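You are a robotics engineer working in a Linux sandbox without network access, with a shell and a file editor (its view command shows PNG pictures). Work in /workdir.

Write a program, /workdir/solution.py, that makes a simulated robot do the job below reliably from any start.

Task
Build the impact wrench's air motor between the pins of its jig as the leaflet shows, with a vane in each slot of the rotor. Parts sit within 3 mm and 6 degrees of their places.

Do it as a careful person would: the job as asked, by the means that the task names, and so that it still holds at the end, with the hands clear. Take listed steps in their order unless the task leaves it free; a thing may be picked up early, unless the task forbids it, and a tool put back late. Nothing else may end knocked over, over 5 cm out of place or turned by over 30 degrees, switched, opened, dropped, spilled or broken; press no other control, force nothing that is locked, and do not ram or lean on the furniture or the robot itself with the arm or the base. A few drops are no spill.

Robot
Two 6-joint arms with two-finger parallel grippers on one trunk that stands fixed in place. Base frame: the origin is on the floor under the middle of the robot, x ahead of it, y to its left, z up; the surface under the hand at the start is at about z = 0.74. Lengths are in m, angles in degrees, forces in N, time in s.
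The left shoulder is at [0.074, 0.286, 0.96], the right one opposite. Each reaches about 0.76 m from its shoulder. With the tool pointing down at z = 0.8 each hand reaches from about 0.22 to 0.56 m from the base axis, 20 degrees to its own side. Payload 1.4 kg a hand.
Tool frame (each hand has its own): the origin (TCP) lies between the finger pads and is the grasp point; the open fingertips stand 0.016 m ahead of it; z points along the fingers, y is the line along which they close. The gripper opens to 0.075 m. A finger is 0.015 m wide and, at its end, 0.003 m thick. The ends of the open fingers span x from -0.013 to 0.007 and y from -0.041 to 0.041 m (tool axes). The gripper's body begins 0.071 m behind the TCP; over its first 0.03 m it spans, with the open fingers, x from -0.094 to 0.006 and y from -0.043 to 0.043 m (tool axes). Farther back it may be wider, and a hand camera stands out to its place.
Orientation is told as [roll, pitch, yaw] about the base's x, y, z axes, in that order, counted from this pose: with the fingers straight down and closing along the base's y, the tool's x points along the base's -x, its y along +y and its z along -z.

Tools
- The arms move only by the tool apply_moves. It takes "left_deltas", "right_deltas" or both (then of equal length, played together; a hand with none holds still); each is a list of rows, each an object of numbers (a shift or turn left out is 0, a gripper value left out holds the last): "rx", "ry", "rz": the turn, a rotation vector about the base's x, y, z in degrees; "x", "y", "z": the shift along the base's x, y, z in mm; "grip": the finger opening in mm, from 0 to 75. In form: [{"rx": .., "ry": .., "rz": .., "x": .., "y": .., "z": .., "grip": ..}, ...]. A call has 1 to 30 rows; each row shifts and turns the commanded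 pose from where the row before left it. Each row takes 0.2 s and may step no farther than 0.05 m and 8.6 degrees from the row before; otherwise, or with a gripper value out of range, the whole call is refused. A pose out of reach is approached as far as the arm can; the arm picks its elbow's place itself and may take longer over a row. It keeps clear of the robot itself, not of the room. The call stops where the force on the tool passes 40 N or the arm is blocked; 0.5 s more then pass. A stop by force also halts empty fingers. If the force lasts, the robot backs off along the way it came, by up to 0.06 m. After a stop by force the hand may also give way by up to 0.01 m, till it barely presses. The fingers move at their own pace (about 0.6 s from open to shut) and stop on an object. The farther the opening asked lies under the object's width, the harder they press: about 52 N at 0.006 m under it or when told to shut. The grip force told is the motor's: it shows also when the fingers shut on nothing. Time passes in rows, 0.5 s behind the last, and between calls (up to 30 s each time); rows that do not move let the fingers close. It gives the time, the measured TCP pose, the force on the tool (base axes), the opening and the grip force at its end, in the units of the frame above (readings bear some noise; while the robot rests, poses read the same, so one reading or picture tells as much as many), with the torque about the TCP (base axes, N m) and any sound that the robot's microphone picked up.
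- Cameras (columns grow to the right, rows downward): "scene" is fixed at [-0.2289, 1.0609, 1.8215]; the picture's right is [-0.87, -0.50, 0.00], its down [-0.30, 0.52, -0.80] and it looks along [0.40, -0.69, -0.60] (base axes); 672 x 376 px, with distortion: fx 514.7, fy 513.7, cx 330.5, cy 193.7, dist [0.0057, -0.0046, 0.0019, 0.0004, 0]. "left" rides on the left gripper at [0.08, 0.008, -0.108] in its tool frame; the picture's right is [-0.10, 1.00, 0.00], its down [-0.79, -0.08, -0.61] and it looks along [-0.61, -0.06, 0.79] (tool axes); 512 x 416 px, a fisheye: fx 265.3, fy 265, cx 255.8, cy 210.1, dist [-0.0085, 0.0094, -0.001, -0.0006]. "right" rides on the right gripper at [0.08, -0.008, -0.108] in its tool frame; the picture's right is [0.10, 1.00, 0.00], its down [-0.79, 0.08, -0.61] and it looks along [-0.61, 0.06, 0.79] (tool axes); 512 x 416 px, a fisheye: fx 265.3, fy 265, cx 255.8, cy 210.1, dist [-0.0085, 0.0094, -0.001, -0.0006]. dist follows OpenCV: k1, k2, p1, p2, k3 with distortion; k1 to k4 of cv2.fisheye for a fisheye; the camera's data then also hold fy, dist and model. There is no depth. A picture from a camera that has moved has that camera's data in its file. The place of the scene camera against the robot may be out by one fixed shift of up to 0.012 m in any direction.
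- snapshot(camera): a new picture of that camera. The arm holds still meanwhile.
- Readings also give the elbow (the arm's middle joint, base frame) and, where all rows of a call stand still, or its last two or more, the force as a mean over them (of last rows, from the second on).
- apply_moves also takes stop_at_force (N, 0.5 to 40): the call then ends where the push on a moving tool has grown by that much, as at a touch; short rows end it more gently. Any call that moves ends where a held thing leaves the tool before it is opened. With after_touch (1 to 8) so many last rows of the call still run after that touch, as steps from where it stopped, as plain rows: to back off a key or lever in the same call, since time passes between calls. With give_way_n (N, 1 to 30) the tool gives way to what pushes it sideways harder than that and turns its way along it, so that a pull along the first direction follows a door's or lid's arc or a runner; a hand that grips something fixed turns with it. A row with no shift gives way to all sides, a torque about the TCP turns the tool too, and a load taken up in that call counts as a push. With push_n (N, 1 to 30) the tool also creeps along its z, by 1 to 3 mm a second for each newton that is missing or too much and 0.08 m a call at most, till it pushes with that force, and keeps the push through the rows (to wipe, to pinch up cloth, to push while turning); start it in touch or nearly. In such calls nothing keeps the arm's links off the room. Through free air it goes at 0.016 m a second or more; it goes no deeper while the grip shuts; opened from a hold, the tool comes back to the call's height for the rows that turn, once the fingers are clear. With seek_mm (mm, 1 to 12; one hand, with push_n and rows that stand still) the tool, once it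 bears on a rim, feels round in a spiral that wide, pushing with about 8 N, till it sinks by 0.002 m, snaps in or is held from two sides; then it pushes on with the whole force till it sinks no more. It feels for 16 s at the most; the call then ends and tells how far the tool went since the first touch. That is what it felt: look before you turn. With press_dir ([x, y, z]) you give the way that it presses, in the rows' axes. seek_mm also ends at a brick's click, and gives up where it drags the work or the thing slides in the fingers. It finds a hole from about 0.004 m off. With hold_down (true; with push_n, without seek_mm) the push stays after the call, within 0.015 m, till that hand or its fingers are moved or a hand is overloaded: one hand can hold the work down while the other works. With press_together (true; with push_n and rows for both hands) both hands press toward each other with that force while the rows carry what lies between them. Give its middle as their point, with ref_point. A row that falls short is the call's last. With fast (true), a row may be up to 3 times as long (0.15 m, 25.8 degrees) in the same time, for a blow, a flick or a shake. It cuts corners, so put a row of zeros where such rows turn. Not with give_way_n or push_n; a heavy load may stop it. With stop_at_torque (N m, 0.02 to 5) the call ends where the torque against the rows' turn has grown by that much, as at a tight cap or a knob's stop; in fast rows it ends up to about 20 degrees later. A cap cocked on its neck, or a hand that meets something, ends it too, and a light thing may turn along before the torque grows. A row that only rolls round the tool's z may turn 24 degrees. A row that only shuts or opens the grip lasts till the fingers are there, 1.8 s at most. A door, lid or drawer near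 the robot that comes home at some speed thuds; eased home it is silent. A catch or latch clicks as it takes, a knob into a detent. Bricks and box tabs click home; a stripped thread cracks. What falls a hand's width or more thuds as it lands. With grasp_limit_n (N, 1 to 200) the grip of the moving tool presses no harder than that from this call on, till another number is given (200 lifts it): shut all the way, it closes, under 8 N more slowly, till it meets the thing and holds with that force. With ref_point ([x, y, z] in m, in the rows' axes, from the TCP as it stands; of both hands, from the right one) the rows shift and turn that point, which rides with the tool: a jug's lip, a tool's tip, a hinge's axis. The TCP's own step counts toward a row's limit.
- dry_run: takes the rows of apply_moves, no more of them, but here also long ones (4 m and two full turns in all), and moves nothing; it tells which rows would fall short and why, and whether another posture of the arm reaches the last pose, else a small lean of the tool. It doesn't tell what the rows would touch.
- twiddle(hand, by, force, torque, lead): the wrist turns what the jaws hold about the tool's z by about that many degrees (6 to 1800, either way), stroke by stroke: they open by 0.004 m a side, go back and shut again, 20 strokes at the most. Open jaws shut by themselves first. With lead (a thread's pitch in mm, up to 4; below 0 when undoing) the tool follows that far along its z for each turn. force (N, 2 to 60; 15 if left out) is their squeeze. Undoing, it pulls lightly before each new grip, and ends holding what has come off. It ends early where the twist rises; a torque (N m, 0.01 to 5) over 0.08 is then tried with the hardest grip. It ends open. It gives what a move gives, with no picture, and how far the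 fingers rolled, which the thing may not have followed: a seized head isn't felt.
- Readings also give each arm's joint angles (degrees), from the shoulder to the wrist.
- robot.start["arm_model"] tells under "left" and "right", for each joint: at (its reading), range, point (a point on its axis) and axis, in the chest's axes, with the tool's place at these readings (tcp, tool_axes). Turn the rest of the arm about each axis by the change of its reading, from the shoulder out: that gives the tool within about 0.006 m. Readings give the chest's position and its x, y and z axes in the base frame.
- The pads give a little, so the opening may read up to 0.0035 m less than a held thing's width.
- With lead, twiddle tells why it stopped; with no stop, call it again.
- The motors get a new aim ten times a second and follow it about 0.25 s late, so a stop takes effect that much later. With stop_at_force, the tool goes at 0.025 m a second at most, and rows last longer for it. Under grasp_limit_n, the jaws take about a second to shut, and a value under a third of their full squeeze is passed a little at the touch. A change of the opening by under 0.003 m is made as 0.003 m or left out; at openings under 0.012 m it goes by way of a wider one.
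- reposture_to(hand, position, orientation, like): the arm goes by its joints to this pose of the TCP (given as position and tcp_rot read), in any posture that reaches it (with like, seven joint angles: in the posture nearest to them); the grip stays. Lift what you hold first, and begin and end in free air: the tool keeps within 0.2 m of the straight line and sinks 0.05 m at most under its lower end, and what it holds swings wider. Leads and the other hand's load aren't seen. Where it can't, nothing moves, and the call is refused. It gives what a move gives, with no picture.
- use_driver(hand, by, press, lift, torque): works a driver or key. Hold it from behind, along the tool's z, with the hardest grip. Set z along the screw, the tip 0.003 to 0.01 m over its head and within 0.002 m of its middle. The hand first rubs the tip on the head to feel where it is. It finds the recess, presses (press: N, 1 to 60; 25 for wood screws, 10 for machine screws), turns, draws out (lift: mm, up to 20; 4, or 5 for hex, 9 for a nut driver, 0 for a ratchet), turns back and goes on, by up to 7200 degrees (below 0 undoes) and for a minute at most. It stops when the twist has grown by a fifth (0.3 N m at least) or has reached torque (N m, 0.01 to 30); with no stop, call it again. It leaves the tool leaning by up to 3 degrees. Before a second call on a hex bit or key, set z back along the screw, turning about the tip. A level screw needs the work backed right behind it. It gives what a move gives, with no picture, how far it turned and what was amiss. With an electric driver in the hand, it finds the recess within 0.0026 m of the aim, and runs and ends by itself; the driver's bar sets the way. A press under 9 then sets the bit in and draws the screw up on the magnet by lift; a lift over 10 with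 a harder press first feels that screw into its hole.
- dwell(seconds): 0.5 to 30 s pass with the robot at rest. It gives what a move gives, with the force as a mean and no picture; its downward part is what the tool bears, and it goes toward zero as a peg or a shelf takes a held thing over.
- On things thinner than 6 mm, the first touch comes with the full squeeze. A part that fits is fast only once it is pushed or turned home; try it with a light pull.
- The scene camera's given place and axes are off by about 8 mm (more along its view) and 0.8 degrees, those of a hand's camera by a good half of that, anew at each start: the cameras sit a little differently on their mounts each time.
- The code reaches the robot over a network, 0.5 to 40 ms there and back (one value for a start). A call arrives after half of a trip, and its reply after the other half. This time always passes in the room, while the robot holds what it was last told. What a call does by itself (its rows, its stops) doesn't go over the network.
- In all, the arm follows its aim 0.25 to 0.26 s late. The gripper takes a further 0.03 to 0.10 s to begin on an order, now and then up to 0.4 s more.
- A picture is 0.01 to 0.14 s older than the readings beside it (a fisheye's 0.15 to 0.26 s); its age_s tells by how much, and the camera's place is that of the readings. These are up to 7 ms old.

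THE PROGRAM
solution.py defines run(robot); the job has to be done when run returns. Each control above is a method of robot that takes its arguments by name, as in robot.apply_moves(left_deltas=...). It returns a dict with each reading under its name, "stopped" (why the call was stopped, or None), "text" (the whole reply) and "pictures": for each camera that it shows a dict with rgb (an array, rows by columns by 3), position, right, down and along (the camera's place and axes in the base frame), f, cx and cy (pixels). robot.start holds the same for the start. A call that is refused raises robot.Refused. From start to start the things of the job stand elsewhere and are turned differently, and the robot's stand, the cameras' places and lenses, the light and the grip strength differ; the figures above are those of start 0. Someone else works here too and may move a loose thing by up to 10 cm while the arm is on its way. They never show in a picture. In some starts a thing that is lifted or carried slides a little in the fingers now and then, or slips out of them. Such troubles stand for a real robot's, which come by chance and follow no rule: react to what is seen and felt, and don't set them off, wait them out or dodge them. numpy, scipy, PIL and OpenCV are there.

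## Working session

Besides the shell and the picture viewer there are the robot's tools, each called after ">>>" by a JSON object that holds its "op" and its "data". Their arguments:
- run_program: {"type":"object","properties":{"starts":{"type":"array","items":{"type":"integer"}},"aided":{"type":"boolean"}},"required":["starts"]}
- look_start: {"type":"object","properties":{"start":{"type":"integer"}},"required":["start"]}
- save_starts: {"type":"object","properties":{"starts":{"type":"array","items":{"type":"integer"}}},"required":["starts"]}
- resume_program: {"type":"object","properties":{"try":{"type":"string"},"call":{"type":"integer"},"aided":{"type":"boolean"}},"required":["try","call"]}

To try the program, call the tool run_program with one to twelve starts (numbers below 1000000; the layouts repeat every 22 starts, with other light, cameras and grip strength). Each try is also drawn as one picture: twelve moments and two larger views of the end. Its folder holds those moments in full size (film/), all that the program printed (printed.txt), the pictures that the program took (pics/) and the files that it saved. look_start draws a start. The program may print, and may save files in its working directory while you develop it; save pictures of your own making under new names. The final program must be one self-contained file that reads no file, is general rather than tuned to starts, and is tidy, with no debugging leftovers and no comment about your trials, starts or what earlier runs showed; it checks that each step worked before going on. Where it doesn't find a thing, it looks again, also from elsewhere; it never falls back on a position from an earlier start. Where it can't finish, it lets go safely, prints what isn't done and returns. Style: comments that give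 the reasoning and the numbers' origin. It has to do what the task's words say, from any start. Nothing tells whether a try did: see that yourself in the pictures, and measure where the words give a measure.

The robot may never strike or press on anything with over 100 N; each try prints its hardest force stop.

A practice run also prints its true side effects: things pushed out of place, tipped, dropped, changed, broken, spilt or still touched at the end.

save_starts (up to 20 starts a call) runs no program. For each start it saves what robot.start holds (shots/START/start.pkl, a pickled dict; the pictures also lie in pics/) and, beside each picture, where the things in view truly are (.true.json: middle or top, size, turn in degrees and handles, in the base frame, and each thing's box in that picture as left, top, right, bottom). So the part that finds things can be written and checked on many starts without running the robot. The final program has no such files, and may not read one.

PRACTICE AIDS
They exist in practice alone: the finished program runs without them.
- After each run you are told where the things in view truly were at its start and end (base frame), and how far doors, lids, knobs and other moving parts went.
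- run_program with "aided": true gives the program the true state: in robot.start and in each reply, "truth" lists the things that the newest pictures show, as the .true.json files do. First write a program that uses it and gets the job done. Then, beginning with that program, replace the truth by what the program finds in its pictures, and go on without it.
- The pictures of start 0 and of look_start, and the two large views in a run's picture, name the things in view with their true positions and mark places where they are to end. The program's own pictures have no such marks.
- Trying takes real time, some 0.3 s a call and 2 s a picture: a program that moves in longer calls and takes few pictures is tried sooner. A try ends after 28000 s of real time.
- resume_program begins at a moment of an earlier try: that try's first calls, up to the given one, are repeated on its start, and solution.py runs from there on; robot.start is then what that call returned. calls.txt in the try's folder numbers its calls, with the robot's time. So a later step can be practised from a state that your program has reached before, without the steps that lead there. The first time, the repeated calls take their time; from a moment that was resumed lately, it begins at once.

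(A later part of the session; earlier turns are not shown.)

```bash
cd /workdir && cat src/30_view* src/60_find*
```

```text
# ---------------------------------------------------------------- pictures

class View:
    """One picture of a hand camera (a fisheye), and the camera's pose."""

    def __init__(self, picture):
        self.rgb = np.asarray(picture["rgb"]).astype(np.float32)
        # The square root evens out the contrast of edges in dark and in bright places.
        self.tone = cv2.GaussianBlur(16 * np.sqrt(self.rgb + 8), (0, 0), 0.7)
        self.slopes = [cv2.Sobel(self.tone, -1, *d, scale=0.125) for d in ((1, 0), (0, 1))]
        self.focal = np.array([picture["f"], picture.get("fy", picture["f"])], float)
        self.middle = np.array([picture["cx"], picture["cy"]], float)
        self.lens = np.r_[np.asarray(picture["dist"], float)[3::-1], 1.0]
        axes = np.column_stack([picture["right"], picture["down"], picture["along"]])
        self.told = Pose(1000 * np.asarray(picture["position"]), Rotation.from_matrix(axes).as_matrix())
        self.pose, self.tool, self.hand, self.anchored = self.told, None, [], False

    def place(self, tool, mount, carried):
        """Sets where the tool was; `carried` lists the (shape, pose) of what rode on it."""
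        self.tool, self.pose = tool, tool @ mount
        self.hand = [(shape, tool @ pose) for shape, pose in carried]

    @cached_property
    def colours(self):
        """Logarithms of red to green, of blue to green, and of green, each counted from the green table's.
        That takes out the light and the camera's cast."""
        red, green, blue = np.log(cv2.GaussianBlur(self.rgb, (0, 0), 0.8) + 6).transpose(2, 0, 1)
        colours = np.stack([red - green, blue - green, green], -1)
        lit = colours[green > np.median(green)]
        greenness = -np.maximum(lit[:, 0], lit[:, 1])
        return colours - np.median(lit[greenness > np.percentile(greenness, 80)], axis=0)

    def pixels(self, points):
        q = (points - self.pose.p) @ self.pose.R
        r = np.maximum(np.hypot(q[..., 0], q[..., 1]), 1e-9)
        angle = np.arctan2(r, q[..., 2])
        return q[..., :2] * (angle * np.polyval(self.lens, angle ** 2) / r)[..., None] * self.focal + self.middle

    def rays(self, pixels):
        q = (np.asarray(pixels, float) - self.middle) / self.focal
        r = np.maximum(np.linalg.norm(q, axis=-1), 1e-9)
        angle = r
        for _ in range(4):
            angle = r / np.polyval(self.lens, angle ** 2)
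        return np.concatenate([q * (np.sin(angle) / r)[..., None], np.cos(angle)[..., None]], -1) @ self.pose.R.T

    def shows(self, pixels, margin=4):
        """Inside the frame, and inside the lens's image circle (275 px across its radius)."""
        height, width = self.rgb.shape[:2]
        return ((pixels > margin).all(-1) & (pixels < np.array([width, height]) - 1 - margin).all(-1)
                & (np.linalg.norm(pixels - self.middle, axis=-1) < 272 - margin))

    def sample(self, image, pixels):
        flat = pixels.reshape(len(pixels), -1, 2).astype(np.float32)
        values = cv2.remap(image, flat, None, cv2.INTER_CUBIC, borderMode=cv2.BORDER_REPLICATE)
        return values.reshape(pixels.shape[:-1] + image.shape[2:])

    def trace(self, edges):
        """Where edges lie in the picture, and the unit vector from each toward its left side."""
        at = self.pixels(edges[:, :3])
        along = unit(self.pixels(edges[:, :3] + 0.1 * edges[:, 3:6]) - at)
        return at, along[:, ::-1] * [1, -1]

    def per_mm(self, points, directions):
        """How many pixels each point moves along its direction in the picture for 1 mm along x, y and z."""
        at = self.pixels(points)
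        return np.column_stack([((self.pixels(points + 0.1 * e) - at) * directions).sum(1) for e in (EX, EY, EZ)]) / 0.1

    def find_edges(self, at, across, kinds, reach):
        """How far across (px) the nearest clear edge lies from each place, and its contrast."""
        offsets = np.arange(-reach - 1.5, reach + 1.6, 0.5)
        grid = at[:, None] + offsets[None, :, None] * across[:, None]
        along = (across[:, ::-1] * [-1, 1])[:, None]
        profile = sum(self.sample(self.tone, grid + s * along) for s in (-1, 0, 1)) / 3
        slope = contrast(profile[:, 2:] - profile[:, :-2], kinds)
        before, here, after = slope[:, :-2], slope[:, 1:-1], slope[:, 2:]
        offsets = offsets[2:-2]
        merit = np.where((here >= before) & (here > after), here / (here + 10), 0)
        merit = merit * np.exp(-0.5 * (offsets / (0.7 * reach + 0.3)) ** 2)
        best = (np.arange(len(at)), merit.argmax(1))
        bend = np.maximum(2 * here[best] - before[best] - after[best], 1e-6)
        fine = np.clip((after[best] - before[best]) / (2 * bend), -0.5, 0.5)
        return offsets[best[1]] + 0.5 * fine, np.where(merit[best] > 0, here[best], 0)


def pixels_for(view, point, length):
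    """About how many pixels a length spans at this point."""
    return int(np.clip(view.focal[0] * length / np.linalg.norm(point - view.pose.p), 5, 32))


def contrast(change, kinds):
    """How much of a change of colour (edges first, colours last) is of each edge's kind."""
    shape = (-1,) + (1,) * (change.ndim - 2)
    signed = (change * KINDS[kinds.astype(int)].reshape(shape + (3,))).sum(-1)
    return np.where(kinds.reshape(shape) == ANY, np.linalg.norm(change, axis=-1), np.maximum(signed, 0))


def hidden(points, eye, things, grow):
    """Which points one of the (shape, pose) things hides from `eye`."""
    out = np.zeros(len(points), bool)
    for shape, pose in things:
        back = pose.inv()
        local, local_eye = back @ points, back @ eye
        for solid in shape.solids:
            out |= solid.hides(local, local_eye, grow)
    return out


def visible_edges(view, shape, pose, others=()):
    """The edges of a shape (in its own frame) that the camera should see."""
    edges = shape.edges(pose.inv() @ view.pose.p)
    points = pose @ edges[:, :3]
    keep = view.shows(view.pixels(points)) & ~hidden(points, view.pose.p, [(shape, pose)], -0.3)
    # Other things are taken a little larger, so that their outlines are not mistaken for this one's.
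    keep &= ~hidden(points, view.pose.p, view.hand + list(others), 0.8)
    return edges[keep]


def edge_equations(view, edges, origin, reach):
    """For edges placed in the room: how far (px) the picture wants each moved, how the six
    numbers of a move about `origin` do that, and how clear each edge is (0 to 1)."""
    at, across = view.trace(edges)
    offset, strength = view.find_edges(at, across, edges[:, 6], reach)
    slope = view.per_mm(edges[:, :3], across)
    rows = np.c_[slope, np.radians(np.cross(edges[:, :3] - origin, slope))]
    return offset, rows, strength ** 2 / (strength ** 2 + 3.0 ** 2)


def covariance(spread):
    """Of a pose, from six deviations along the room's axes (or a covariance already)."""
    return np.diag(np.square(spread, dtype=float)) if np.ndim(spread) == 1 else spread


def along(shift, by):
    """The covariance of a pose that may be off by this move."""
    return np.outer(np.r_[shift, by], np.r_[shift, by])


class Fit:
    """A pose found in a picture. `score` is the share of the expected edges that were there,
    `count` how many were expected, `information` the inverse covariance that they give."""

    def __init__(self, pose, score=0.0, count=0, information=np.zeros((6, 6))):
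        self.pose, self.score, self.count, self.information = pose, score, count, information


def fit(views, shape, pose, spread, others=(), reaches=(4, 3, 2, 1.5, 1.2), expected=None):
    """Moves a shape till its edges lie on those of a view, or of a list of views.

    `spread` tells how far it may lie from `expected`.
    """
    expected = expected or pose
    prior = np.linalg.inv(covariance(spread))
    for reach in reaches:
        sights = [(view, placed(visible_edges(view, shape, pose, others), pose)) for view in np.atleast_1d(views)]
        equations = [edge_equations(view, edges, pose.p, reach) for view, edges in sights if len(edges) >= 8]
        if not equations:
            return Fit(pose)
        offset, rows, clear = (np.concatenate(parts) for parts in zip(*equations))
        pull, step = prior @ expected.minus(pose), np.zeros(6)
        for scale in (0.6, 0.4, 0.3, 0.3):
            weight = clear / (1 + ((offset - rows @ step) / (scale * reach)) ** 2) ** 2
            # Neighbouring samples err together, so each counts as if good to 1 px only.
            information = rows.T @ (rows * weight[:, None])
            step = np.linalg.solve(information + prior, rows.T @ (weight * offset) + pull)
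        pose = pose.moved(step[:3], step[3:])
    score = np.mean(clear * np.exp(-0.5 * ((offset - rows @ step) / 0.6) ** 2))
    return Fit(pose, score, len(rows), information)


def edge_merits(view, shape, pose, others, radius):
    """How well a shape's edges match when they are shifted in the picture by up to `radius` px (rows, columns), and their middle."""
    edges = placed(visible_edges(view, shape, pose, others), pose)
    if len(edges) < 8:
        return np.zeros((1, 1), np.float32), pose.p
    edges = edges[::max(1, len(edges) // 150)]
    at, across = view.trace(edges)
    gx, gy = view.slopes
    steps = np.arange(-radius, radius + 1)
    u = np.clip(np.round(at[:, 0, None, None]).astype(int) + steps[None, None, :], 0, gx.shape[1] - 1)
    v = np.clip(np.round(at[:, 1, None, None]).astype(int) + steps[None, :, None], 0, gx.shape[0] - 1)
    nx, ny = (across[:, k, None, None, None].astype(np.float32) for k in (0, 1))
    su, sv = gx[v, u], gy[v, u]
    with_it, against = contrast(su * nx + sv * ny, edges[:, 6]), np.linalg.norm(su * ny - sv * nx, axis=3)
    return (np.maximum(with_it - against, 0) / (with_it + 4)).mean(0), edges[:, :3].mean(0)


def slide_to_edges(view, shape, pose, spread, others, radius, keep):
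    """The best few poses among those that differ from `pose` by a shift in the picture, with their merits."""
    merit, middle = edge_merits(view, shape, pose, others, radius)
    peaks = np.argwhere(merit == cv2.dilate(merit, np.ones((5, 5))))
    peaks = peaks[np.argsort(-merit[tuple(peaks.T)])[:keep]]
    rays = view.rays(view.pixels(middle) + peaks[:, ::-1] - len(merit) // 2)
    # Along each ray, the place that the spread makes likeliest.
    weighted = np.linalg.solve(covariance(spread)[:3, :3], rays.T).T
    distances = weighted @ (middle - view.pose.p) / (weighted * rays).sum(1)
    return [Fit(pose.moved(view.pose.p + distance * ray - middle), merit[tuple(peak)]) for distance, ray, peak in zip(distances, rays, peaks)]


def slide_in_views(views, shape, pose):
    """The pose shifted, by up to 24 mm sideways and 12 mm in height, to where its edges match best in all these views."""
    steps = np.arange(-24, 25, 1.5)
    shifts, total = np.stack(np.meshgrid(steps, steps, steps[8:-8]), -1).reshape(-1, 3), 0
    for view in views:
        merit, middle = edge_merits(view, shape, pose, (), pixels_for(view, pose.p, 28))
        at = np.round(view.pixels(middle + shifts) - view.pixels(middle)).astype(int) + len(merit) // 2
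        # The views agree to about 1 mm only.
        merit = np.pad(cv2.dilate(merit, np.ones((3, 3))), 1)
        total = total + merit[tuple(np.clip(at + 1, 0, len(merit) - 1).T[::-1])]
    return Fit(pose.moved(shifts[total.argmax()]), total.max() / len(views))


def best(fits):
    return max(fits, key=lambda found: found.score, default=Fit(Pose()))


def ranked(fits, count):
    return sorted(fits, key=lambda found: -found.score)[:count]


def search(view, shape, poses, spread, others=(), radius=12, keep=2):
    """The best fit that starts within `radius` px of one of these poses."""
    starts = [start for pose in poses for start in slide_to_edges(view, shape, pose, spread, others, radius, keep)]
    rough = [fit(view, shape, start.pose, spread, others, (4, 2.5, 1.5)) for start in ranked(starts, 6)]
    return best(fit(view, shape, found.pose, spread, others, (2.5, 1.5, 1.2, 1.2)) for found in ranked(rough, 3))


def spin_to_marks(view, shape, pose, others, within=180.0, keep=2):
    """The best few of the poses that differ from `pose` by a turn about the shape's axis."""
    within = min(within, shape.SYMMETRY / 2)
    poses = [pose @ upright((0, 0, 0), angle) for angle in np.arange(-within, within, 3.0)]
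    marks = [placed(shape.marks(turned.inv() @ view.pose.p), turned) for turned in poses]
    edges, owner = np.vstack(marks), np.repeat(np.arange(len(poses)), [len(some) for some in marks])
    seen = view.shows(view.pixels(edges[:, :3])) & ~hidden(edges[:, :3], view.pose.p, view.hand + list(others), 0.8)
    seen &= np.concatenate([~hidden(some[:, :3], view.pose.p, [(shape, turned)], -0.3) for some, turned in zip(marks, poses)])
    if not seen.any():
        return [pose]
    offset, strength = view.find_edges(*view.trace(edges[seen]), edges[seen, 6], 2)
    there = strength / (strength + 6) * np.exp(-0.5 * (offset / 1.2) ** 2)
    merit = np.bincount(owner[seen], there, len(poses)) / (np.bincount(owner[seen], minlength=len(poses)) + 10)
    peaks = np.flatnonzero((merit >= np.roll(merit, 1)) & (merit >= np.roll(merit, -1)))
    return [poses[k] for k in peaks[np.argsort(-merit[peaks])[:keep]]]


def locate(view, shape, poses, spread, others=(), radius=12, within=180.0):
    """Like `search`; a round thing may also be turned about its axis by up to `within`."""
    if not shape.SYMMETRY:
        return search(view, shape, poses, spread, others, radius)
    rough = search(view, Only(shape, shape.outline), poses, spread, others, radius)
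    if rough.score < 0.3:
        return rough
    spread = covariance(spread) + along(np.zeros(3), 5 * rough.pose.R[:, 2])
    return best(fit(view, shape, pose, spread, others, (2.5, 2, 1.5, 1.2, 1.2))
                for pose in spin_to_marks(view, shape, rough.pose, others, within))


def measure_mount(picture, told):
    """Where a hand's camera truly sits in the tool frame, from the outlines of the open fingers.

    It is off by some millimetres and tenths of a degree. The fingers are tried at several distances,
    since their two edges are easily mixed up.
    """
    view, hand = View(picture), Hand(OPEN)
    view.pose, hand.solids = told, []
    spread = [4, 4, 4, 0.45, 0.45, 0.45]
    starts = [start for depth in (-10, -5, 0, 5, 10)
              for start in slide_to_edges(view, hand, Pose(depth * told.R[:, 2]), spread, (), 30, 1)]
    found = best(fit(view, hand, start.pose, spread, (), (6, 4, 3, 2, 1.5, 1.2), Pose()) for start in starts)
    return Fit(found.pose.inv() @ told, found.score)


class Plan:
    """What some views show of the level plane at one height, as a map with 2 mm cells.

    `test` picks out colours; `marked` tells for each cell what share of the views that see it show
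    such a colour. A view doesn't see a cell if its line of sight meets something that is known.
    """
    CELL = 2.0

    def __init__(self, views, corner, size, height, known, test):
        x, y = np.meshgrid(*(np.arange(low, low + length, self.CELL) for low, length in zip(corner, size)), indexing="ij")
        self.points = np.stack([x, y, height + 0 * x], -1)
        seeing, marking = np.zeros(x.shape), np.zeros(x.shape)
        for view in views:
            eye, pixels = view.pose.p, view.pixels(self.points)
            feet = eye + (self.points[::2, ::2] - eye) * eye[2] / max(eye[2] - height, 1)
            covered = hidden(feet.reshape(-1, 3), eye, view.hand + known, 2.5).reshape(feet.shape[:2])
            seen = view.shows(pixels) & ~covered.repeat(2, 0).repeat(2, 1)[:len(x), :x.shape[1]]
            seeing += seen
            marking += seen & test(*np.moveaxis(view.sample(view.colours, pixels), -1, 0))
        self.seen, self.marked = seeing > 0, marking / np.maximum(seeing, 1)

    def at(self, cells, points):
        index = np.round((points[..., :2] - self.points[0, 0, :2]) / self.CELL).astype(int)
        return cells[tuple(np.moveaxis(np.clip(index, 0, np.array(cells.shape) - 1), -1, 0))]

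    def share(self, kernel):
        """How much of what is seen of a kernel around each cell is marked; mostly unseen counts as little."""
        weights = (kernel / kernel.sum()).astype(np.float32)
        total = lambda cells: cv2.filter2D(cells.astype(np.float32), -1, weights, borderType=cv2.BORDER_CONSTANT)
        return total(self.marked) / np.maximum(total(self.seen), 0.45)

    def spots(self, shape, yaws, count):
        """Poses on the table at which a shape's footprint is marked and a band around it is not, the clearest first."""
        reach = self.CELL * (np.linalg.norm(shape.points[:, :2], axis=1).max() // self.CELL + 8)
        steps = np.arange(-reach, reach + 1, self.CELL)
        around = np.stack(np.meshgrid(steps, steps, [2.0], indexing="ij"), -1)[:, :, 0]
        gaps = [shape.gap(upright((0, 0, 0), -yaw) @ around) for yaw in yaws]
        merits = np.array([self.share(gap < 0) - 1.3 * self.share((gap > 2) & (gap < 14)) for gap in gaps])
        merit = cv2.GaussianBlur(merits.max(0), (0, 0), 1.5)
        peaks = np.argwhere((merit == cv2.dilate(merit, np.ones((21, 21)))) & (merit > 0.08))
        return [upright(self.points[i, j] * [1, 1, 0], yaws[merits[:, i, j].argmax()])
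                for i, j in peaks[np.argsort(-merit[tuple(peaks.T)])[:count]]]

# ---------------------------------------------------------------- finding the things
# The colours' bounds (see View.colours) lie between the green table's and the things', in any light.

# Shares of a shape's edges that must be there. True fits reach 0.55 to 0.85, the best false one
# of a wide search hardly 0.4, and a fit to the place that a thing has left 0.3 at the most.
STILL_THERE, SEEN, CLEARLY = 0.35, 0.42, 0.56
WORK_AREA = (-320, -340), (460, 760)  # corner and size: all that the arms reach around the jig


def not_table(red, blue, light):
    return (red > 0.1) | (blue > 0.12) | (light < -0.7)


def wood(red, blue, light):
    return (red > 0.2) & (blue < -0.06)


def jig_blue(red, blue, light):
    return blue - 0.5 * red > 0.15


def colour_at(view, points):
    return np.median(view.sample(view.colours, view.pixels(points)), axis=0)


def trusted(found, count):
    """A fit of fewer edges than this may be chance."""
    return found if found.count >= count else Fit(found.pose)


def find_jig(view):
    """Before the jig is known, the room's frame is the robot's."""
    spots = Plan([view], (280, -250), (440, 560), 6, [], jig_blue).spots(Jig(), range(-40, 41, 10), 3)
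    return best(trusted(search(view, Jig(), [spot.moved(by=EZ * yaw) for yaw in (-7, 0, 7)], [20, 20, 12, 3, 3, 20]), 150)
                for spot in spots)


def likely_spots(views, shape, known):
    """Where on the table a blob has about this shape's size and is not yet accounted for."""
    if isinstance(shape, Leaflet):
        return [Pose(EX * 120)]
    if isinstance(shape, Rack):
        return Plan(views, *WORK_AREA, shape.HEIGHT, known, wood).spots(shape, range(0, 180, 6), 5)
    if isinstance(shape, Ring):
        return Plan(views, *WORK_AREA, 0.9 * shape.HEIGHT, known, not_table).spots(shape, [0], 6)
    # The rotor mirrors the table, so its blob may be fainter than many others.
    return [spot for spot in Plan(views, *WORK_AREA, 24, known, not_table).spots(shape, [0], 14)
            if clearance(spot.p[None] + EZ * 18, known) > 4]


def clearance(points, known):
    return min(shape.gap(pose.inv() @ points).min() for shape, pose in known)


def find_leaflet(view, shape, spot, known):
    poses = [spot.moved(EX * x, EZ * yaw) for x in (-45, -15, 15, 45) for yaw in (-6, 0, 6)]
    found = trusted(search(view, shape, poses, [15, 0.1, 0.1, 0.1, 0.1, 4], known, keep=1), 60)
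    return Fit(upright(found.pose.p * EX, found.pose.yaw), found.score, found.count)


def right_shade(view, shape, pose):
    """The two end plates are of one size, but the black one is darker than the table and the bronze one is not."""
    if not isinstance(shape, (BlackPlate, BronzePlate)):
        return True
    return (colour_at(view, pose @ arc(20, shape.HEIGHT)[:, :3])[2] < -0.12) == isinstance(shape, BlackPlate)


def find_ring(view, shape, spot, known):
    found = locate(view, shape, [spot], [15, 15, 3, 1, 1, 30], known, pixels_for(view, spot.p, 16))
    return trusted(found, 130) if right_shade(view, shape, found.pose) else Fit(found.pose)


def find_rack(view, shape, spot, known):
    poses = [spot.moved(by=EZ * yaw) for yaw in (-5, 0, 5)]
    found = trusted(search(view, shape, poses, [15, 15, 3, 1, 1, 8], known, pixels_for(view, spot.p, 20)), 100)
    quarters = [rectangle(*sorted((10 * a, 46 * a)), *sorted((15 * b, 76 * b)), shape.HEIGHT) for a in (-1, 1) for b in (-1, 1)]
    if not all(wood(*colour_at(view, found.pose @ quarter[:, :3])) for quarter in quarters):
        return Fit(found.pose)
    # Both ends have the same outline; the vanes, redder than the wood, tell them apart.
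    redness = lambda pose: sum(colour_at(view, pose @ line((x, y, 22), (x, y, 42))[:, :3])[0] for x, y, _ in shape.SLOTS)
    return Fit(max((found.pose @ upright((0, 0, 0), yaw) for yaw in (0, 180)), key=redness), found.score, found.count)


def find_standing_rotor(view, shape, spot, known):
    """In the rack's hole, or on its stub."""
    pose = upright(np.r_[spot.p[:2], max(spot.p[2], shape.STUB)])
    return trusted(locate(view, shape, [pose], [12, 12, 3, 1.5, 1.5, 30], known, pixels_for(view, spot.p, 22)), 150)


def grain(views, middle, count):
    """The few directions, level or sloping, along which most edges near a point run in all these views."""
    steps = np.arange(-18, 19, 1.5)
    points = middle + np.stack(np.meshgrid(steps, steps, [0, 10]), -1).reshape(-1, 3)
    ways, slopes = np.meshgrid(np.arange(-88, 92, 4), np.arange(-40, 41, 5), indexing="ij")
    directions = (attitude(ways.ravel(), slopes.ravel()) @ -EX).reshape(ways.shape + (3,))
    votes = 0
    for view in views:
        change = np.column_stack([view.sample(slope, view.pixels(points)).mean(1) for slope in view.slopes])
        weight = np.minimum(np.linalg.norm(change, axis=1), 15)
        # Seen from the camera, a direction along its line of sight would fit every edge.
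        seen = unit(directions - (directions @ unit(middle - view.pose.p))[..., None] * unit(middle - view.pose.p))
        votes = votes + np.log(np.exp(-0.5 * (seen @ unit(view.per_mm(points, change)).T / 0.07) ** 2) @ weight + 1)
    peaks = np.argwhere(votes == cv2.dilate(votes, np.ones((7, 7))))
    return directions[tuple(peaks[np.argsort(-votes[tuple(peaks.T)])[:count]].T)]


def resting_poses(views, shape, point):
    """The poses in which a thing may have come to rest around a point of the table, or of something on it."""
    if isinstance(shape, Rotor):
        axes = [end * axis for axis in grain(views, point + EZ * shape.RADIUS, 2) for end in (1, -1)]
        turns = [turn_onto(EZ, axis) @ turn(EZ * spin) for axis in axes + [EZ] for spin in (0, 15, 30, 45)]
    elif isinstance(shape, Vane):
        turns = [turn(EZ * way) @ turn(EX * tilt) for way in range(0, 360, 12) for tilt in (90, 70) if way < 180 or tilt < 90]
    else:
        tilts = (15, 30, 90 if isinstance(shape, Cylinder) else 45)
        turns = [np.eye(3)] + [turn(tilt * level(way)) for tilt in tilts for way in np.arange(0, 360, 900 / tilt)]
    return [on_table(shape, Pose(point, R) @ Pose(-EZ * shape.HEIGHT / 2)).moved(EZ * point[2]) for R in turns]


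def find_fallen(views, shape, spot, known):
    """A thing that may lie or lean any way, also on another one. That takes views from several sides."""
    heights = np.arange(0, 90, 2.0)
    around = spot.p * [1, 1, 0] + heights[:, None] * EZ
    top = heights[np.min([other.gap(pose.inv() @ around) for other, pose in known], axis=0) < 20].max(initial=0) - 18
    rough, spread = Only(shape, shape.outline) if isinstance(shape, Ring) else shape, [15, 15, 8, 8, 8, 8]
    starts = [slide_in_views(views, rough, pose) for height in np.arange(0, max(top, 0) + 12, 20)
              for pose in resting_poses(views, shape, spot.p * [1, 1, 0] + EZ * height)]
    fits = ranked([fit(views, rough, start.pose, spread, known, (5, 4, 3, 2.5)) for start in ranked(starts, 16)], 4)
    poses = [found.pose for found in fits]
    if isinstance(shape, Ring):
        poses = [turned for pose in poses[:2] for view in views for turned in spin_to_marks(view, shape, pose, known, keep=1)]
    elif isinstance(shape, Rotor):
        poses += [pose @ Pose(EZ * shape.HEIGHT, turn(EX * 180)) for pose in poses]

    def judged(pose):
        """Each view gets a fit of its own. Only the rotor's ends tell which way round it lies, so they count extra."""
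        pose = fit(views, shape, pose, spread, known, (3, 2.5, 2)).pose
        parts = [shape] + ([Only(shape, shape.ends)] if isinstance(shape, Rotor) else [])
        fits = [[fit(view, part, pose, [1] * 6, known, (2, 1.2)) for view in views] for part in parts]
        score = np.mean([sum(one.score * one.count for one in some) / (sum(one.count for one in some) + 8) for some in fits])
        points = pose @ shape.points
        gap = min(clearance(points, known), points[:, 2].min())
        return Fit(pose, score * (-8 < gap < 8 and right_shade(views[0], shape, pose)))

    return best(judged(pose) for pose in poses)


FINDERS = {Leaflet: find_leaflet, BlackPlate: find_ring, BronzePlate: find_ring, Cylinder: find_ring,
           Rack: find_rack, Rotor: find_standing_rotor}


def shows_filled(view, pose, known):
    """Whether a vane's top is in the slot along x of a rotor at this pose, or None if the slot is hidden.
    Steel and shadow have a redness of 0.25, a vane 0.5 to 0.8."""
    points = pose @ np.array([(x, y, Rotor.HEIGHT + 0.5) for x in range(9, 17) for y in (-0.8, 0, 0.8)])
    points = points[view.shows(view.pixels(points)) & ~hidden(points, view.pose.p, view.hand + known, 0.4)]
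    if len(points) < 13:
        return None
    return bool(np.percentile(view.sample(view.colours, view.pixels(points))[:, 0], 65) > 0.39)
```

```bash
cd /workdir && cat src/70_bench*
```

```text
# ---------------------------------------------------------------- what the robot knows of the bench

ON_BLACK = Jig.SEAT + 12
ON_CYLINDER = ON_BLACK + Cylinder.HEIGHT


class Thing:
    """`pose` is where it was last seen, in the room. While a hand holds it, `grip` is its pose in the tool frame.
    `seat` is a part's place in the jig or a vane's in the rack; while it sits there, that is its `holder`."""

    def __init__(self, shape, seat=None, holder=None):
        self.shape, self.seat, self.holder = shape, seat, holder
        self.pose = self.grip = self.last = None

    def lose(self, where=None):
        """Its place is no longer known; the last one tells where to look first."""
        self.last, self.pose, self.grip = where or self.pose or self.last, None, None


def play_in_grip(thing):
    """The covariance of a held thing's pose in the tool frame. The pads centre it and square it;
    it may slide along them, swing about the line between them, and a round thing may roll."""
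    if isinstance(thing.shape, Vane):  # seen edge on, only its sliding lengthwise can be told
        return covariance([0.1, 0.4, 0.1, 0.5, 0.1, 0.3]) + along(3 * thing.grip.R[:, 2], np.zeros(3))
    return covariance([3, 0.4, 3, 0.5, 4, 0.5]) + along(np.zeros(3), 4 * thing.grip.R[:, 2])


class Bench:
    # Where each arm looks over the table from: the distance from its waist, the heading toward
    # the robot's middle, the height and the lean. The leaflet stays clear of the hand at that height.
    LOOKOUTS = [(320, 10, 240, 0), (440, 8, 230, 10), (450, 33, 220, 10), (370, 38, 230, 3)]
    OTHERWISE = [(0, 0), (25, 6), (15, -7)]  # each new survey looks from a little elsewhere: nearer, and aside

    def __init__(self, robot):
        self.robot, self.calibration = robot, Calibration()
        self.arms = [Arm(robot, side, self.calibration) for side in ("left", "right")]
        self.jig, self.leaflet, self.rack = Thing(Jig()), Thing(Leaflet()), Thing(Rack())
        self.black, self.cylinder = Thing(BlackPlate(), EZ * Jig.SEAT), Thing(Cylinder(), EZ * ON_BLACK)
        self.rotor, self.bronze = Thing(Rotor(), EZ * ON_BLACK), Thing(BronzePlate(), EZ * ON_CYLINDER)
        self.vanes = [Thing(Vane(), slot, self.rack) for slot in Rack.SLOTS]  # those not yet in the rotor
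        self.overview, self.table, self.surveys = [], None, 0

    @property
    def things(self):
        return [self.jig, self.leaflet, self.rack, self.bronze, self.black, self.cylinder, self.rotor] + self.vanes

    def known(self, *but):
        """The (shape, pose) of the things that stand at known places."""
        return [(thing.shape, thing.pose) for thing in self.things if thing.pose and not thing.grip and thing not in but]

    def travel(self, arm, pose):
        for other in self.arms:
            if other is not arm:
                other.park()
        arm.travel(pose)

    def picture(self, arm):
        arm.take_readings(self.robot.dwell(seconds=0.5))  # a picture is up to 0.26 s old
        return self.robot.snapshot(camera=arm.side)["pictures"][arm.side]

    def look(self, arm, load_free=True):
        """Takes a picture. That shows where the tool truly is, if the jig is in it, and how a held thing
        sits in the hand, if that hangs free of other things' edges."""
        view = View(self.picture(arm))
        expected = self.calibration.true(arm, arm.reading)
        tool, carried = arm.correction @ expected, [(Hand(arm.opening), Pose())]
        if arm.held and load_free:
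            view.place(Pose(), arm.mount, carried)
            self.measure_grip(view, arm.held, [(shape, tool.inv() @ pose) for shape, pose in self.known()])
        if arm.held:
            carried.append((arm.held.shape, arm.held.grip))
        view.place(tool, arm.mount, carried)
        self.sight_jig(view, arm, arm.reading, carried, 8 if arm.travelled else 4)
        arm.correction = view.tool @ expected.inv()
        arm.slack = view.tool.minus(self.calibration.true(arm, arm.aim))
        arm.travelled = False
        return view

    def sight_jig(self, view, arm, reading, carried, error):
        """Corrects a view's pose, which may be off by `error` mm, by the jig in it, or else by the cylinder that sits in that."""
        spread = [error, error, error, error / 5, error / 5, error / 5]
        for anchor in [self.jig] + [self.cylinder] * (self.cylinder.holder is self.jig):
            pose = anchor.pose
            found = search(view, anchor.shape, [pose], spread, self.known(anchor), pixels_for(view, pose.p, 1.5 * error))
            view.anchored = found.score > SEEN and found.count > 100
            if view.anchored:
                if arm.travelled and anchor is self.jig:
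                    self.calibration.learn(arm, reading, found)
                view.place(pose @ found.pose.inv() @ view.tool, arm.mount, carried)
                return

    def measure_grip(self, view, thing, others):
        spread = play_in_grip(thing)
        found = fit(view, thing.shape, thing.grip, spread, others)
        if found.score < CLEARLY and thing.shape.SYMMETRY:
            swung = [Pose(R=turn(EY * angle)) @ thing.grip for angle in range(-30, 31, 10)]
            anew = locate(view, thing.shape, swung, spread, others, 24, within=15)
            found = anew if anew.score > found.score + 0.08 and anew.count > 0.9 * found.count else found
        if found.score > SEEN:
            thing.grip = found.pose

    def see(self, view, thing, error=5.0):
        """Finds a thing anew within about `error` mm of its last place; tells whether it was there."""
        if thing is self.jig:
            return view.anchored
        if thing.holder is self.jig:
            return self.see_seated(view, thing, 15)
        if thing.holder is self.rack:  # a vane alone is too small and too like its neighbours
            return self.see(view, self.rack, error) and self.shows_vane(view, thing) is not False
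        racked = [vane for vane in self.vanes if vane.holder is thing]
        shape, pose = Rack([vane.seat for vane in racked]) if racked else thing.shape, thing.pose
        spread = [error, error, error / 2, 1, 1, 4]
        if pose.tilt > 10:  # one picture doesn't tell how far off a fallen thing is, nor how it slopes along the line of sight
            sight = unit(pose @ (EZ * shape.HEIGHT / 2) - view.pose.p)
            spread = covariance([error] * 3 + [0.1] * 3) - along(0.9999 * error * sight, np.zeros(3))
            spread += along(np.zeros(3), 5 * sight) + along(np.zeros(3), 5 * pose.R[:, 2])
        found = locate(view, shape, [pose], spread, self.known(thing, *racked), pixels_for(view, pose.p, 1.5 * error), within=15)
        if found.score < STILL_THERE or found.count < 30:
            return False
        self.note(thing, found.pose)
        return True

    def note(self, thing, pose):
        thing.pose = pose
        for vane in self.vanes:
            if vane.holder is thing:
                vane.pose = pose @ Pose(vane.seat)

    def see_seated(self, view, thing, within=180):
        """Tells whether a part is at its place in the jig."""
        pose, spread, others = upright(thing.seat, thing.pose.yaw if thing.pose else 0), [1, 1, 0.4, 0.2, 0.2, 4], self.known(thing)
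        # In the stack, rims lie close to each other, and a search by the outline may slip to a neighbour's.
        found = best([fit(view, thing.shape, pose, spread, others),
                      locate(view, thing.shape, [pose], spread, others, pixels_for(view, pose.p, 4.5), within)])
        if found.score < SEEN or found.count < 30 or np.linalg.norm(found.pose.p - thing.seat) > 2.5:
            return False
        thing.pose, thing.holder = found.pose, self.jig
        return True

    def shows_vane(self, view, vane):
        """Whether a vane stands in its slot of the rack (a score of 0.3 or more; an empty slot has under 0.1), or None if hidden."""
        found = fit(view, vane.shape, self.rack.pose @ Pose(vane.seat), [0.7, 0.7, 0.7, 0.5, 0.5, 1], self.known(vane), (2, 1.5, 1.2))
        return bool(found.score > 0.15) if found.count > 30 else None

    def survey(self):
        """Looks over the table with both hands, and learns the arms' errors from the jig in these pictures."""
        shots, (back, aside) = [], self.OTHERWISE[self.surveys % len(self.OTHERWISE)]
        self.surveys += 1
        for arm in self.arms:
            for distance, inward, height, lean in self.LOOKOUTS:
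                yaw = -(inward + aside) * arm.outward
                place = arm.chain.points[0] * [1, 1, 0] + (distance - back) * level(yaw) + EZ * (TABLE + height)
                self.travel(arm, self.calibration.true(arm, arm.within_reach(Pose(place, attitude(yaw, lean)))))
                if arm.opening < OPEN - 2:
                    arm.fingers(OPEN)
                shots.append((arm, self.picture(arm), arm.reading))
            if arm.mount is arm.told_mount:
                found = best(measure_mount(picture, arm.told_mount) for _, picture, _ in shots[-2:])
                if found.score < CLEARLY:
                    raise Trouble(f"the {arm.side} camera doesn't show its fingers")
                arm.mount = found.pose
        carried = [(Hand(OPEN), Pose())]
        views = [(View(picture), arm, reading) for arm, picture, reading in shots]
        place = lambda view, arm, reading: view.place(self.calibration.true(arm, reading), arm.mount, carried)
        if not self.jig.pose:
            for shot in views:
                place(*shot)
            found = best(find_jig(view) for view, _, _ in views[1:3] + views[5:7])
            if found.score < SEEN:
                raise Trouble("the jig is not to be found")
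            self.calibration.base = upright(found.pose.p * [1, 1, 0], found.pose.yaw).inv() @ self.calibration.base
            self.jig.pose = Pose()
        for shot in sorted(views, key=lambda shot: np.linalg.norm(self.calibration.true(*shot[1:]).p)):
            place(*shot)
            self.sight_jig(*shot, carried, 25)
        for shot in views:
            place(*shot)
        self.overview = [view for view, _, _ in views]
        self.table = Plan(self.overview, *WORK_AREA, 10, [], not_table)
        loose = [thing for thing in self.things[2:] if thing.holder is not self.jig]
        for thing in loose:
            thing.lose()
        for thing in [self.leaflet] * (not self.leaflet.pose) + loose:
            if thing not in self.vanes and not self.find(thing):
                raise Trouble(f"the {thing.shape.NAME} is not to be found")

    def find(self, thing):
        """Looks for a thing in the overview and, where that leaves a doubt, from close up."""
        finder, known, last = FINDERS[type(thing.shape)], self.known(thing), thing.last
        spots, found = likely_spots(self.overview, thing.shape, known), Fit(Pose())
        if thing is self.rotor:  # likeliest in its rack, or near where it last was
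            hole = self.rack.pose @ Pose(np.r_[Rack.HOLE, Rack.HEIGHT])
            spots = [hole] + sorted(spots, key=lambda spot: np.linalg.norm((spot.p - (last or hole).p)[:2]))[:4]
        for spot in spots:
            middle = spot.p + EZ * 15
            clear = [view for view in self.overview
                     if view.shows(view.pixels(middle), 20) and not hidden(middle[None], view.pose.p, view.hand, 5)[0]]
            clear.sort(key=lambda view: np.linalg.norm(view.pose.p - middle))
            found = best([found] + [finder(view, thing.shape, spot, known) for view in clear[:3]])
            if found.score > CLEARLY:
                break
        if found.score < CLEARLY and thing is not self.leaflet:
            found = self.find_close_up(thing, spots[thing is self.rotor:], found)
        if found.score < SEEN:
            return False
        # With few vanes left the rack's ends look alike, but nobody turns it round.
        reversed_ = thing is self.rack and last and abs(wrap(found.pose.yaw - last.yaw)) > 90
        self.note(thing, found.pose @ upright((0, 0, 0), 180) if reversed_ else found.pose)
        return True

    def find_close_up(self, thing, spots, guess):
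        """Goes from place to place. A part that has fallen on the jig or the rack leaves no blob, so these are searched too."""
        finder, known = FINDERS[type(thing.shape)], self.known(thing)
        places = [[guess.pose]] * bool(guess.score > SEEN) + [[spot] for spot in spots]
        if thing is not self.rack:
            on_rack = [self.rack.pose @ Pose((x, y, 0)) for y in (55, 5, -45) for x in (-23, 23)]
            places += [[Pose()], on_rack] if thing is self.rotor else [[Pose()]]
        if thing.last:
            places.sort(key=lambda place: np.linalg.norm((place[0].p - thing.last.p)[:2]) + 60 * all(place[0] is not spot for spot in spots))
        for place in places:
            middle = np.mean([spot.p for spot in place], axis=0)
            views = [self.inspect(middle)]
            found = finder(views[0], thing.shape, place[0], known)
            if found.score < CLEARLY and thing is not self.rack:
                for _ in range(2):
                    views.append(self.inspect(middle, views))
                found = best(find_fallen(views, thing.shape, spot, known) for spot in place)
            if found.score > SEEN:
                return found
        return Fit(Pose())

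    def free_spots(self, radius, near, count):
        """Places on the table with nothing within `radius`, well apart, the nearest to a point first."""
        steps = np.arange(-radius, radius + 1, Plan.CELL)
        points = self.table.points * [1, 1, 0]
        taken = ~self.table.seen | (self.table.marked > 0.5)
        free = cv2.filter2D(taken.astype(np.float32), -1, (np.hypot(*np.meshgrid(steps, steps)) <= radius).astype(np.float32)) < 8
        for shape, pose in self.known():
            free &= shape.gap(pose.inv() @ (points + EZ * 3)) > radius
        points, spots = points[free], []
        while len(points) and len(spots) < count:
            spots.append(points[np.linalg.norm(points - near, axis=1).argmin()])
            points = points[np.linalg.norm(points - spots[-1], axis=1) > 45]
        return spots

    def inspect(self, point, before=()):
        """A view of a place on the table from as near as is safe, and from another side than those before."""
        yaws, leans, back, aside = (grid.ravel() for grid in np.meshgrid(range(-100, 101, 10), range(0, 51, 10), (0, 40, 110), (-40, 0, 40)))
        R = attitude(yaws, leans)
        p = point * [1, 1, 0] + EZ * (OVER_ALL + 18) + back[:, None] * (attitude(yaws, 0) @ EX) + aside[:, None] * R[..., 1]
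        sights = heading((point - p - R @ self.arms[0].mount.p).T)
        apart = np.min([np.abs(wrap(sights - heading(point - view.pose.p))) for view in before] + [60 + 0 * yaws], axis=0)
        merits = np.array([self.ease(arm, p, R, [OPEN], [0], self.known()) for arm in self.arms])
        merits += 0.7 * apart - 0.2 * leans - 0.1 * np.abs(yaws) - 0.15 * back - 0.2 * np.abs(aside)
        if merits.max() == -np.inf:
            raise Trouble("a place on the table is out of reach")
        side, choice = np.unravel_index(merits.argmax(), merits.shape)
        self.travel(self.arms[side], Pose(p[choice], R[choice]))
        return self.look(self.arms[side])

    def ease(self, arm, p, R, openings, lifts, obstacles):
        """How well each of many tool poses suits: -inf if a joint or something around forbids it.
        The joints must also allow the poses that lie higher by `lifts`."""
        room = np.min([arm.chain.room(self.calibration.joints(arm, p + EZ * lift, R)) for lift in lifts], axis=0)
        ease, usable = np.full(len(p), -np.inf), np.flatnonzero(room > 3)
        hands = [Hand(opening, whole=True) for opening in openings]
        for first in range(0, len(usable), 200):  # a few at a time, to spare memory
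            some = usable[first:first + 200]
            ease[some] = np.minimum(room[some], 15) + np.min([self.leeway(hand, p[some], R[some], obstacles) for hand in hands], axis=0)
        for pose in arm.failed_at:
            ease -= 25 * (np.linalg.norm(p - pose.p, axis=1) < 50) * (np.linalg.norm(turn_of(R @ pose.R.T), axis=1) < 8)
        return ease

    def leeway(self, hand, p, R, obstacles):
        """Rates how clear of everything a hand is at each of these poses."""
        points = hand.points @ R.transpose(0, 2, 1) + p[:, None]
        gap = (points[..., 2] * np.where(hand.points[:, 2] > 0, 3, 1)).min(1)  # the tips may come close to the table
        around = np.vstack([pose @ shape.points for shape, pose in obstacles])
        around = around[np.linalg.norm(around[:, None] - p[None, ::7], axis=2).min(1) < 200]
        gap = np.minimum(gap, hand.gap((around - p[:, None]) @ R).min(1, initial=np.inf))
        for shape, pose in obstacles:
            gap = np.minimum(gap, shape.gap(pose.inv() @ points).min(1) - (3 if isinstance(shape, Leaflet) else 0))
        # Other things on the bench are not modelled: the hand's bulk should keep above them.
        bulk = points[:, hand.points[:, 2] < -30]
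        risk = (self.table.at(self.table.marked, bulk) * np.clip(55 - bulk[..., 2], 0, 20)).max(1)
        return np.where(gap > 1, 3 * np.minimum(gap, 5) - 0.5 * risk, -np.inf)
```

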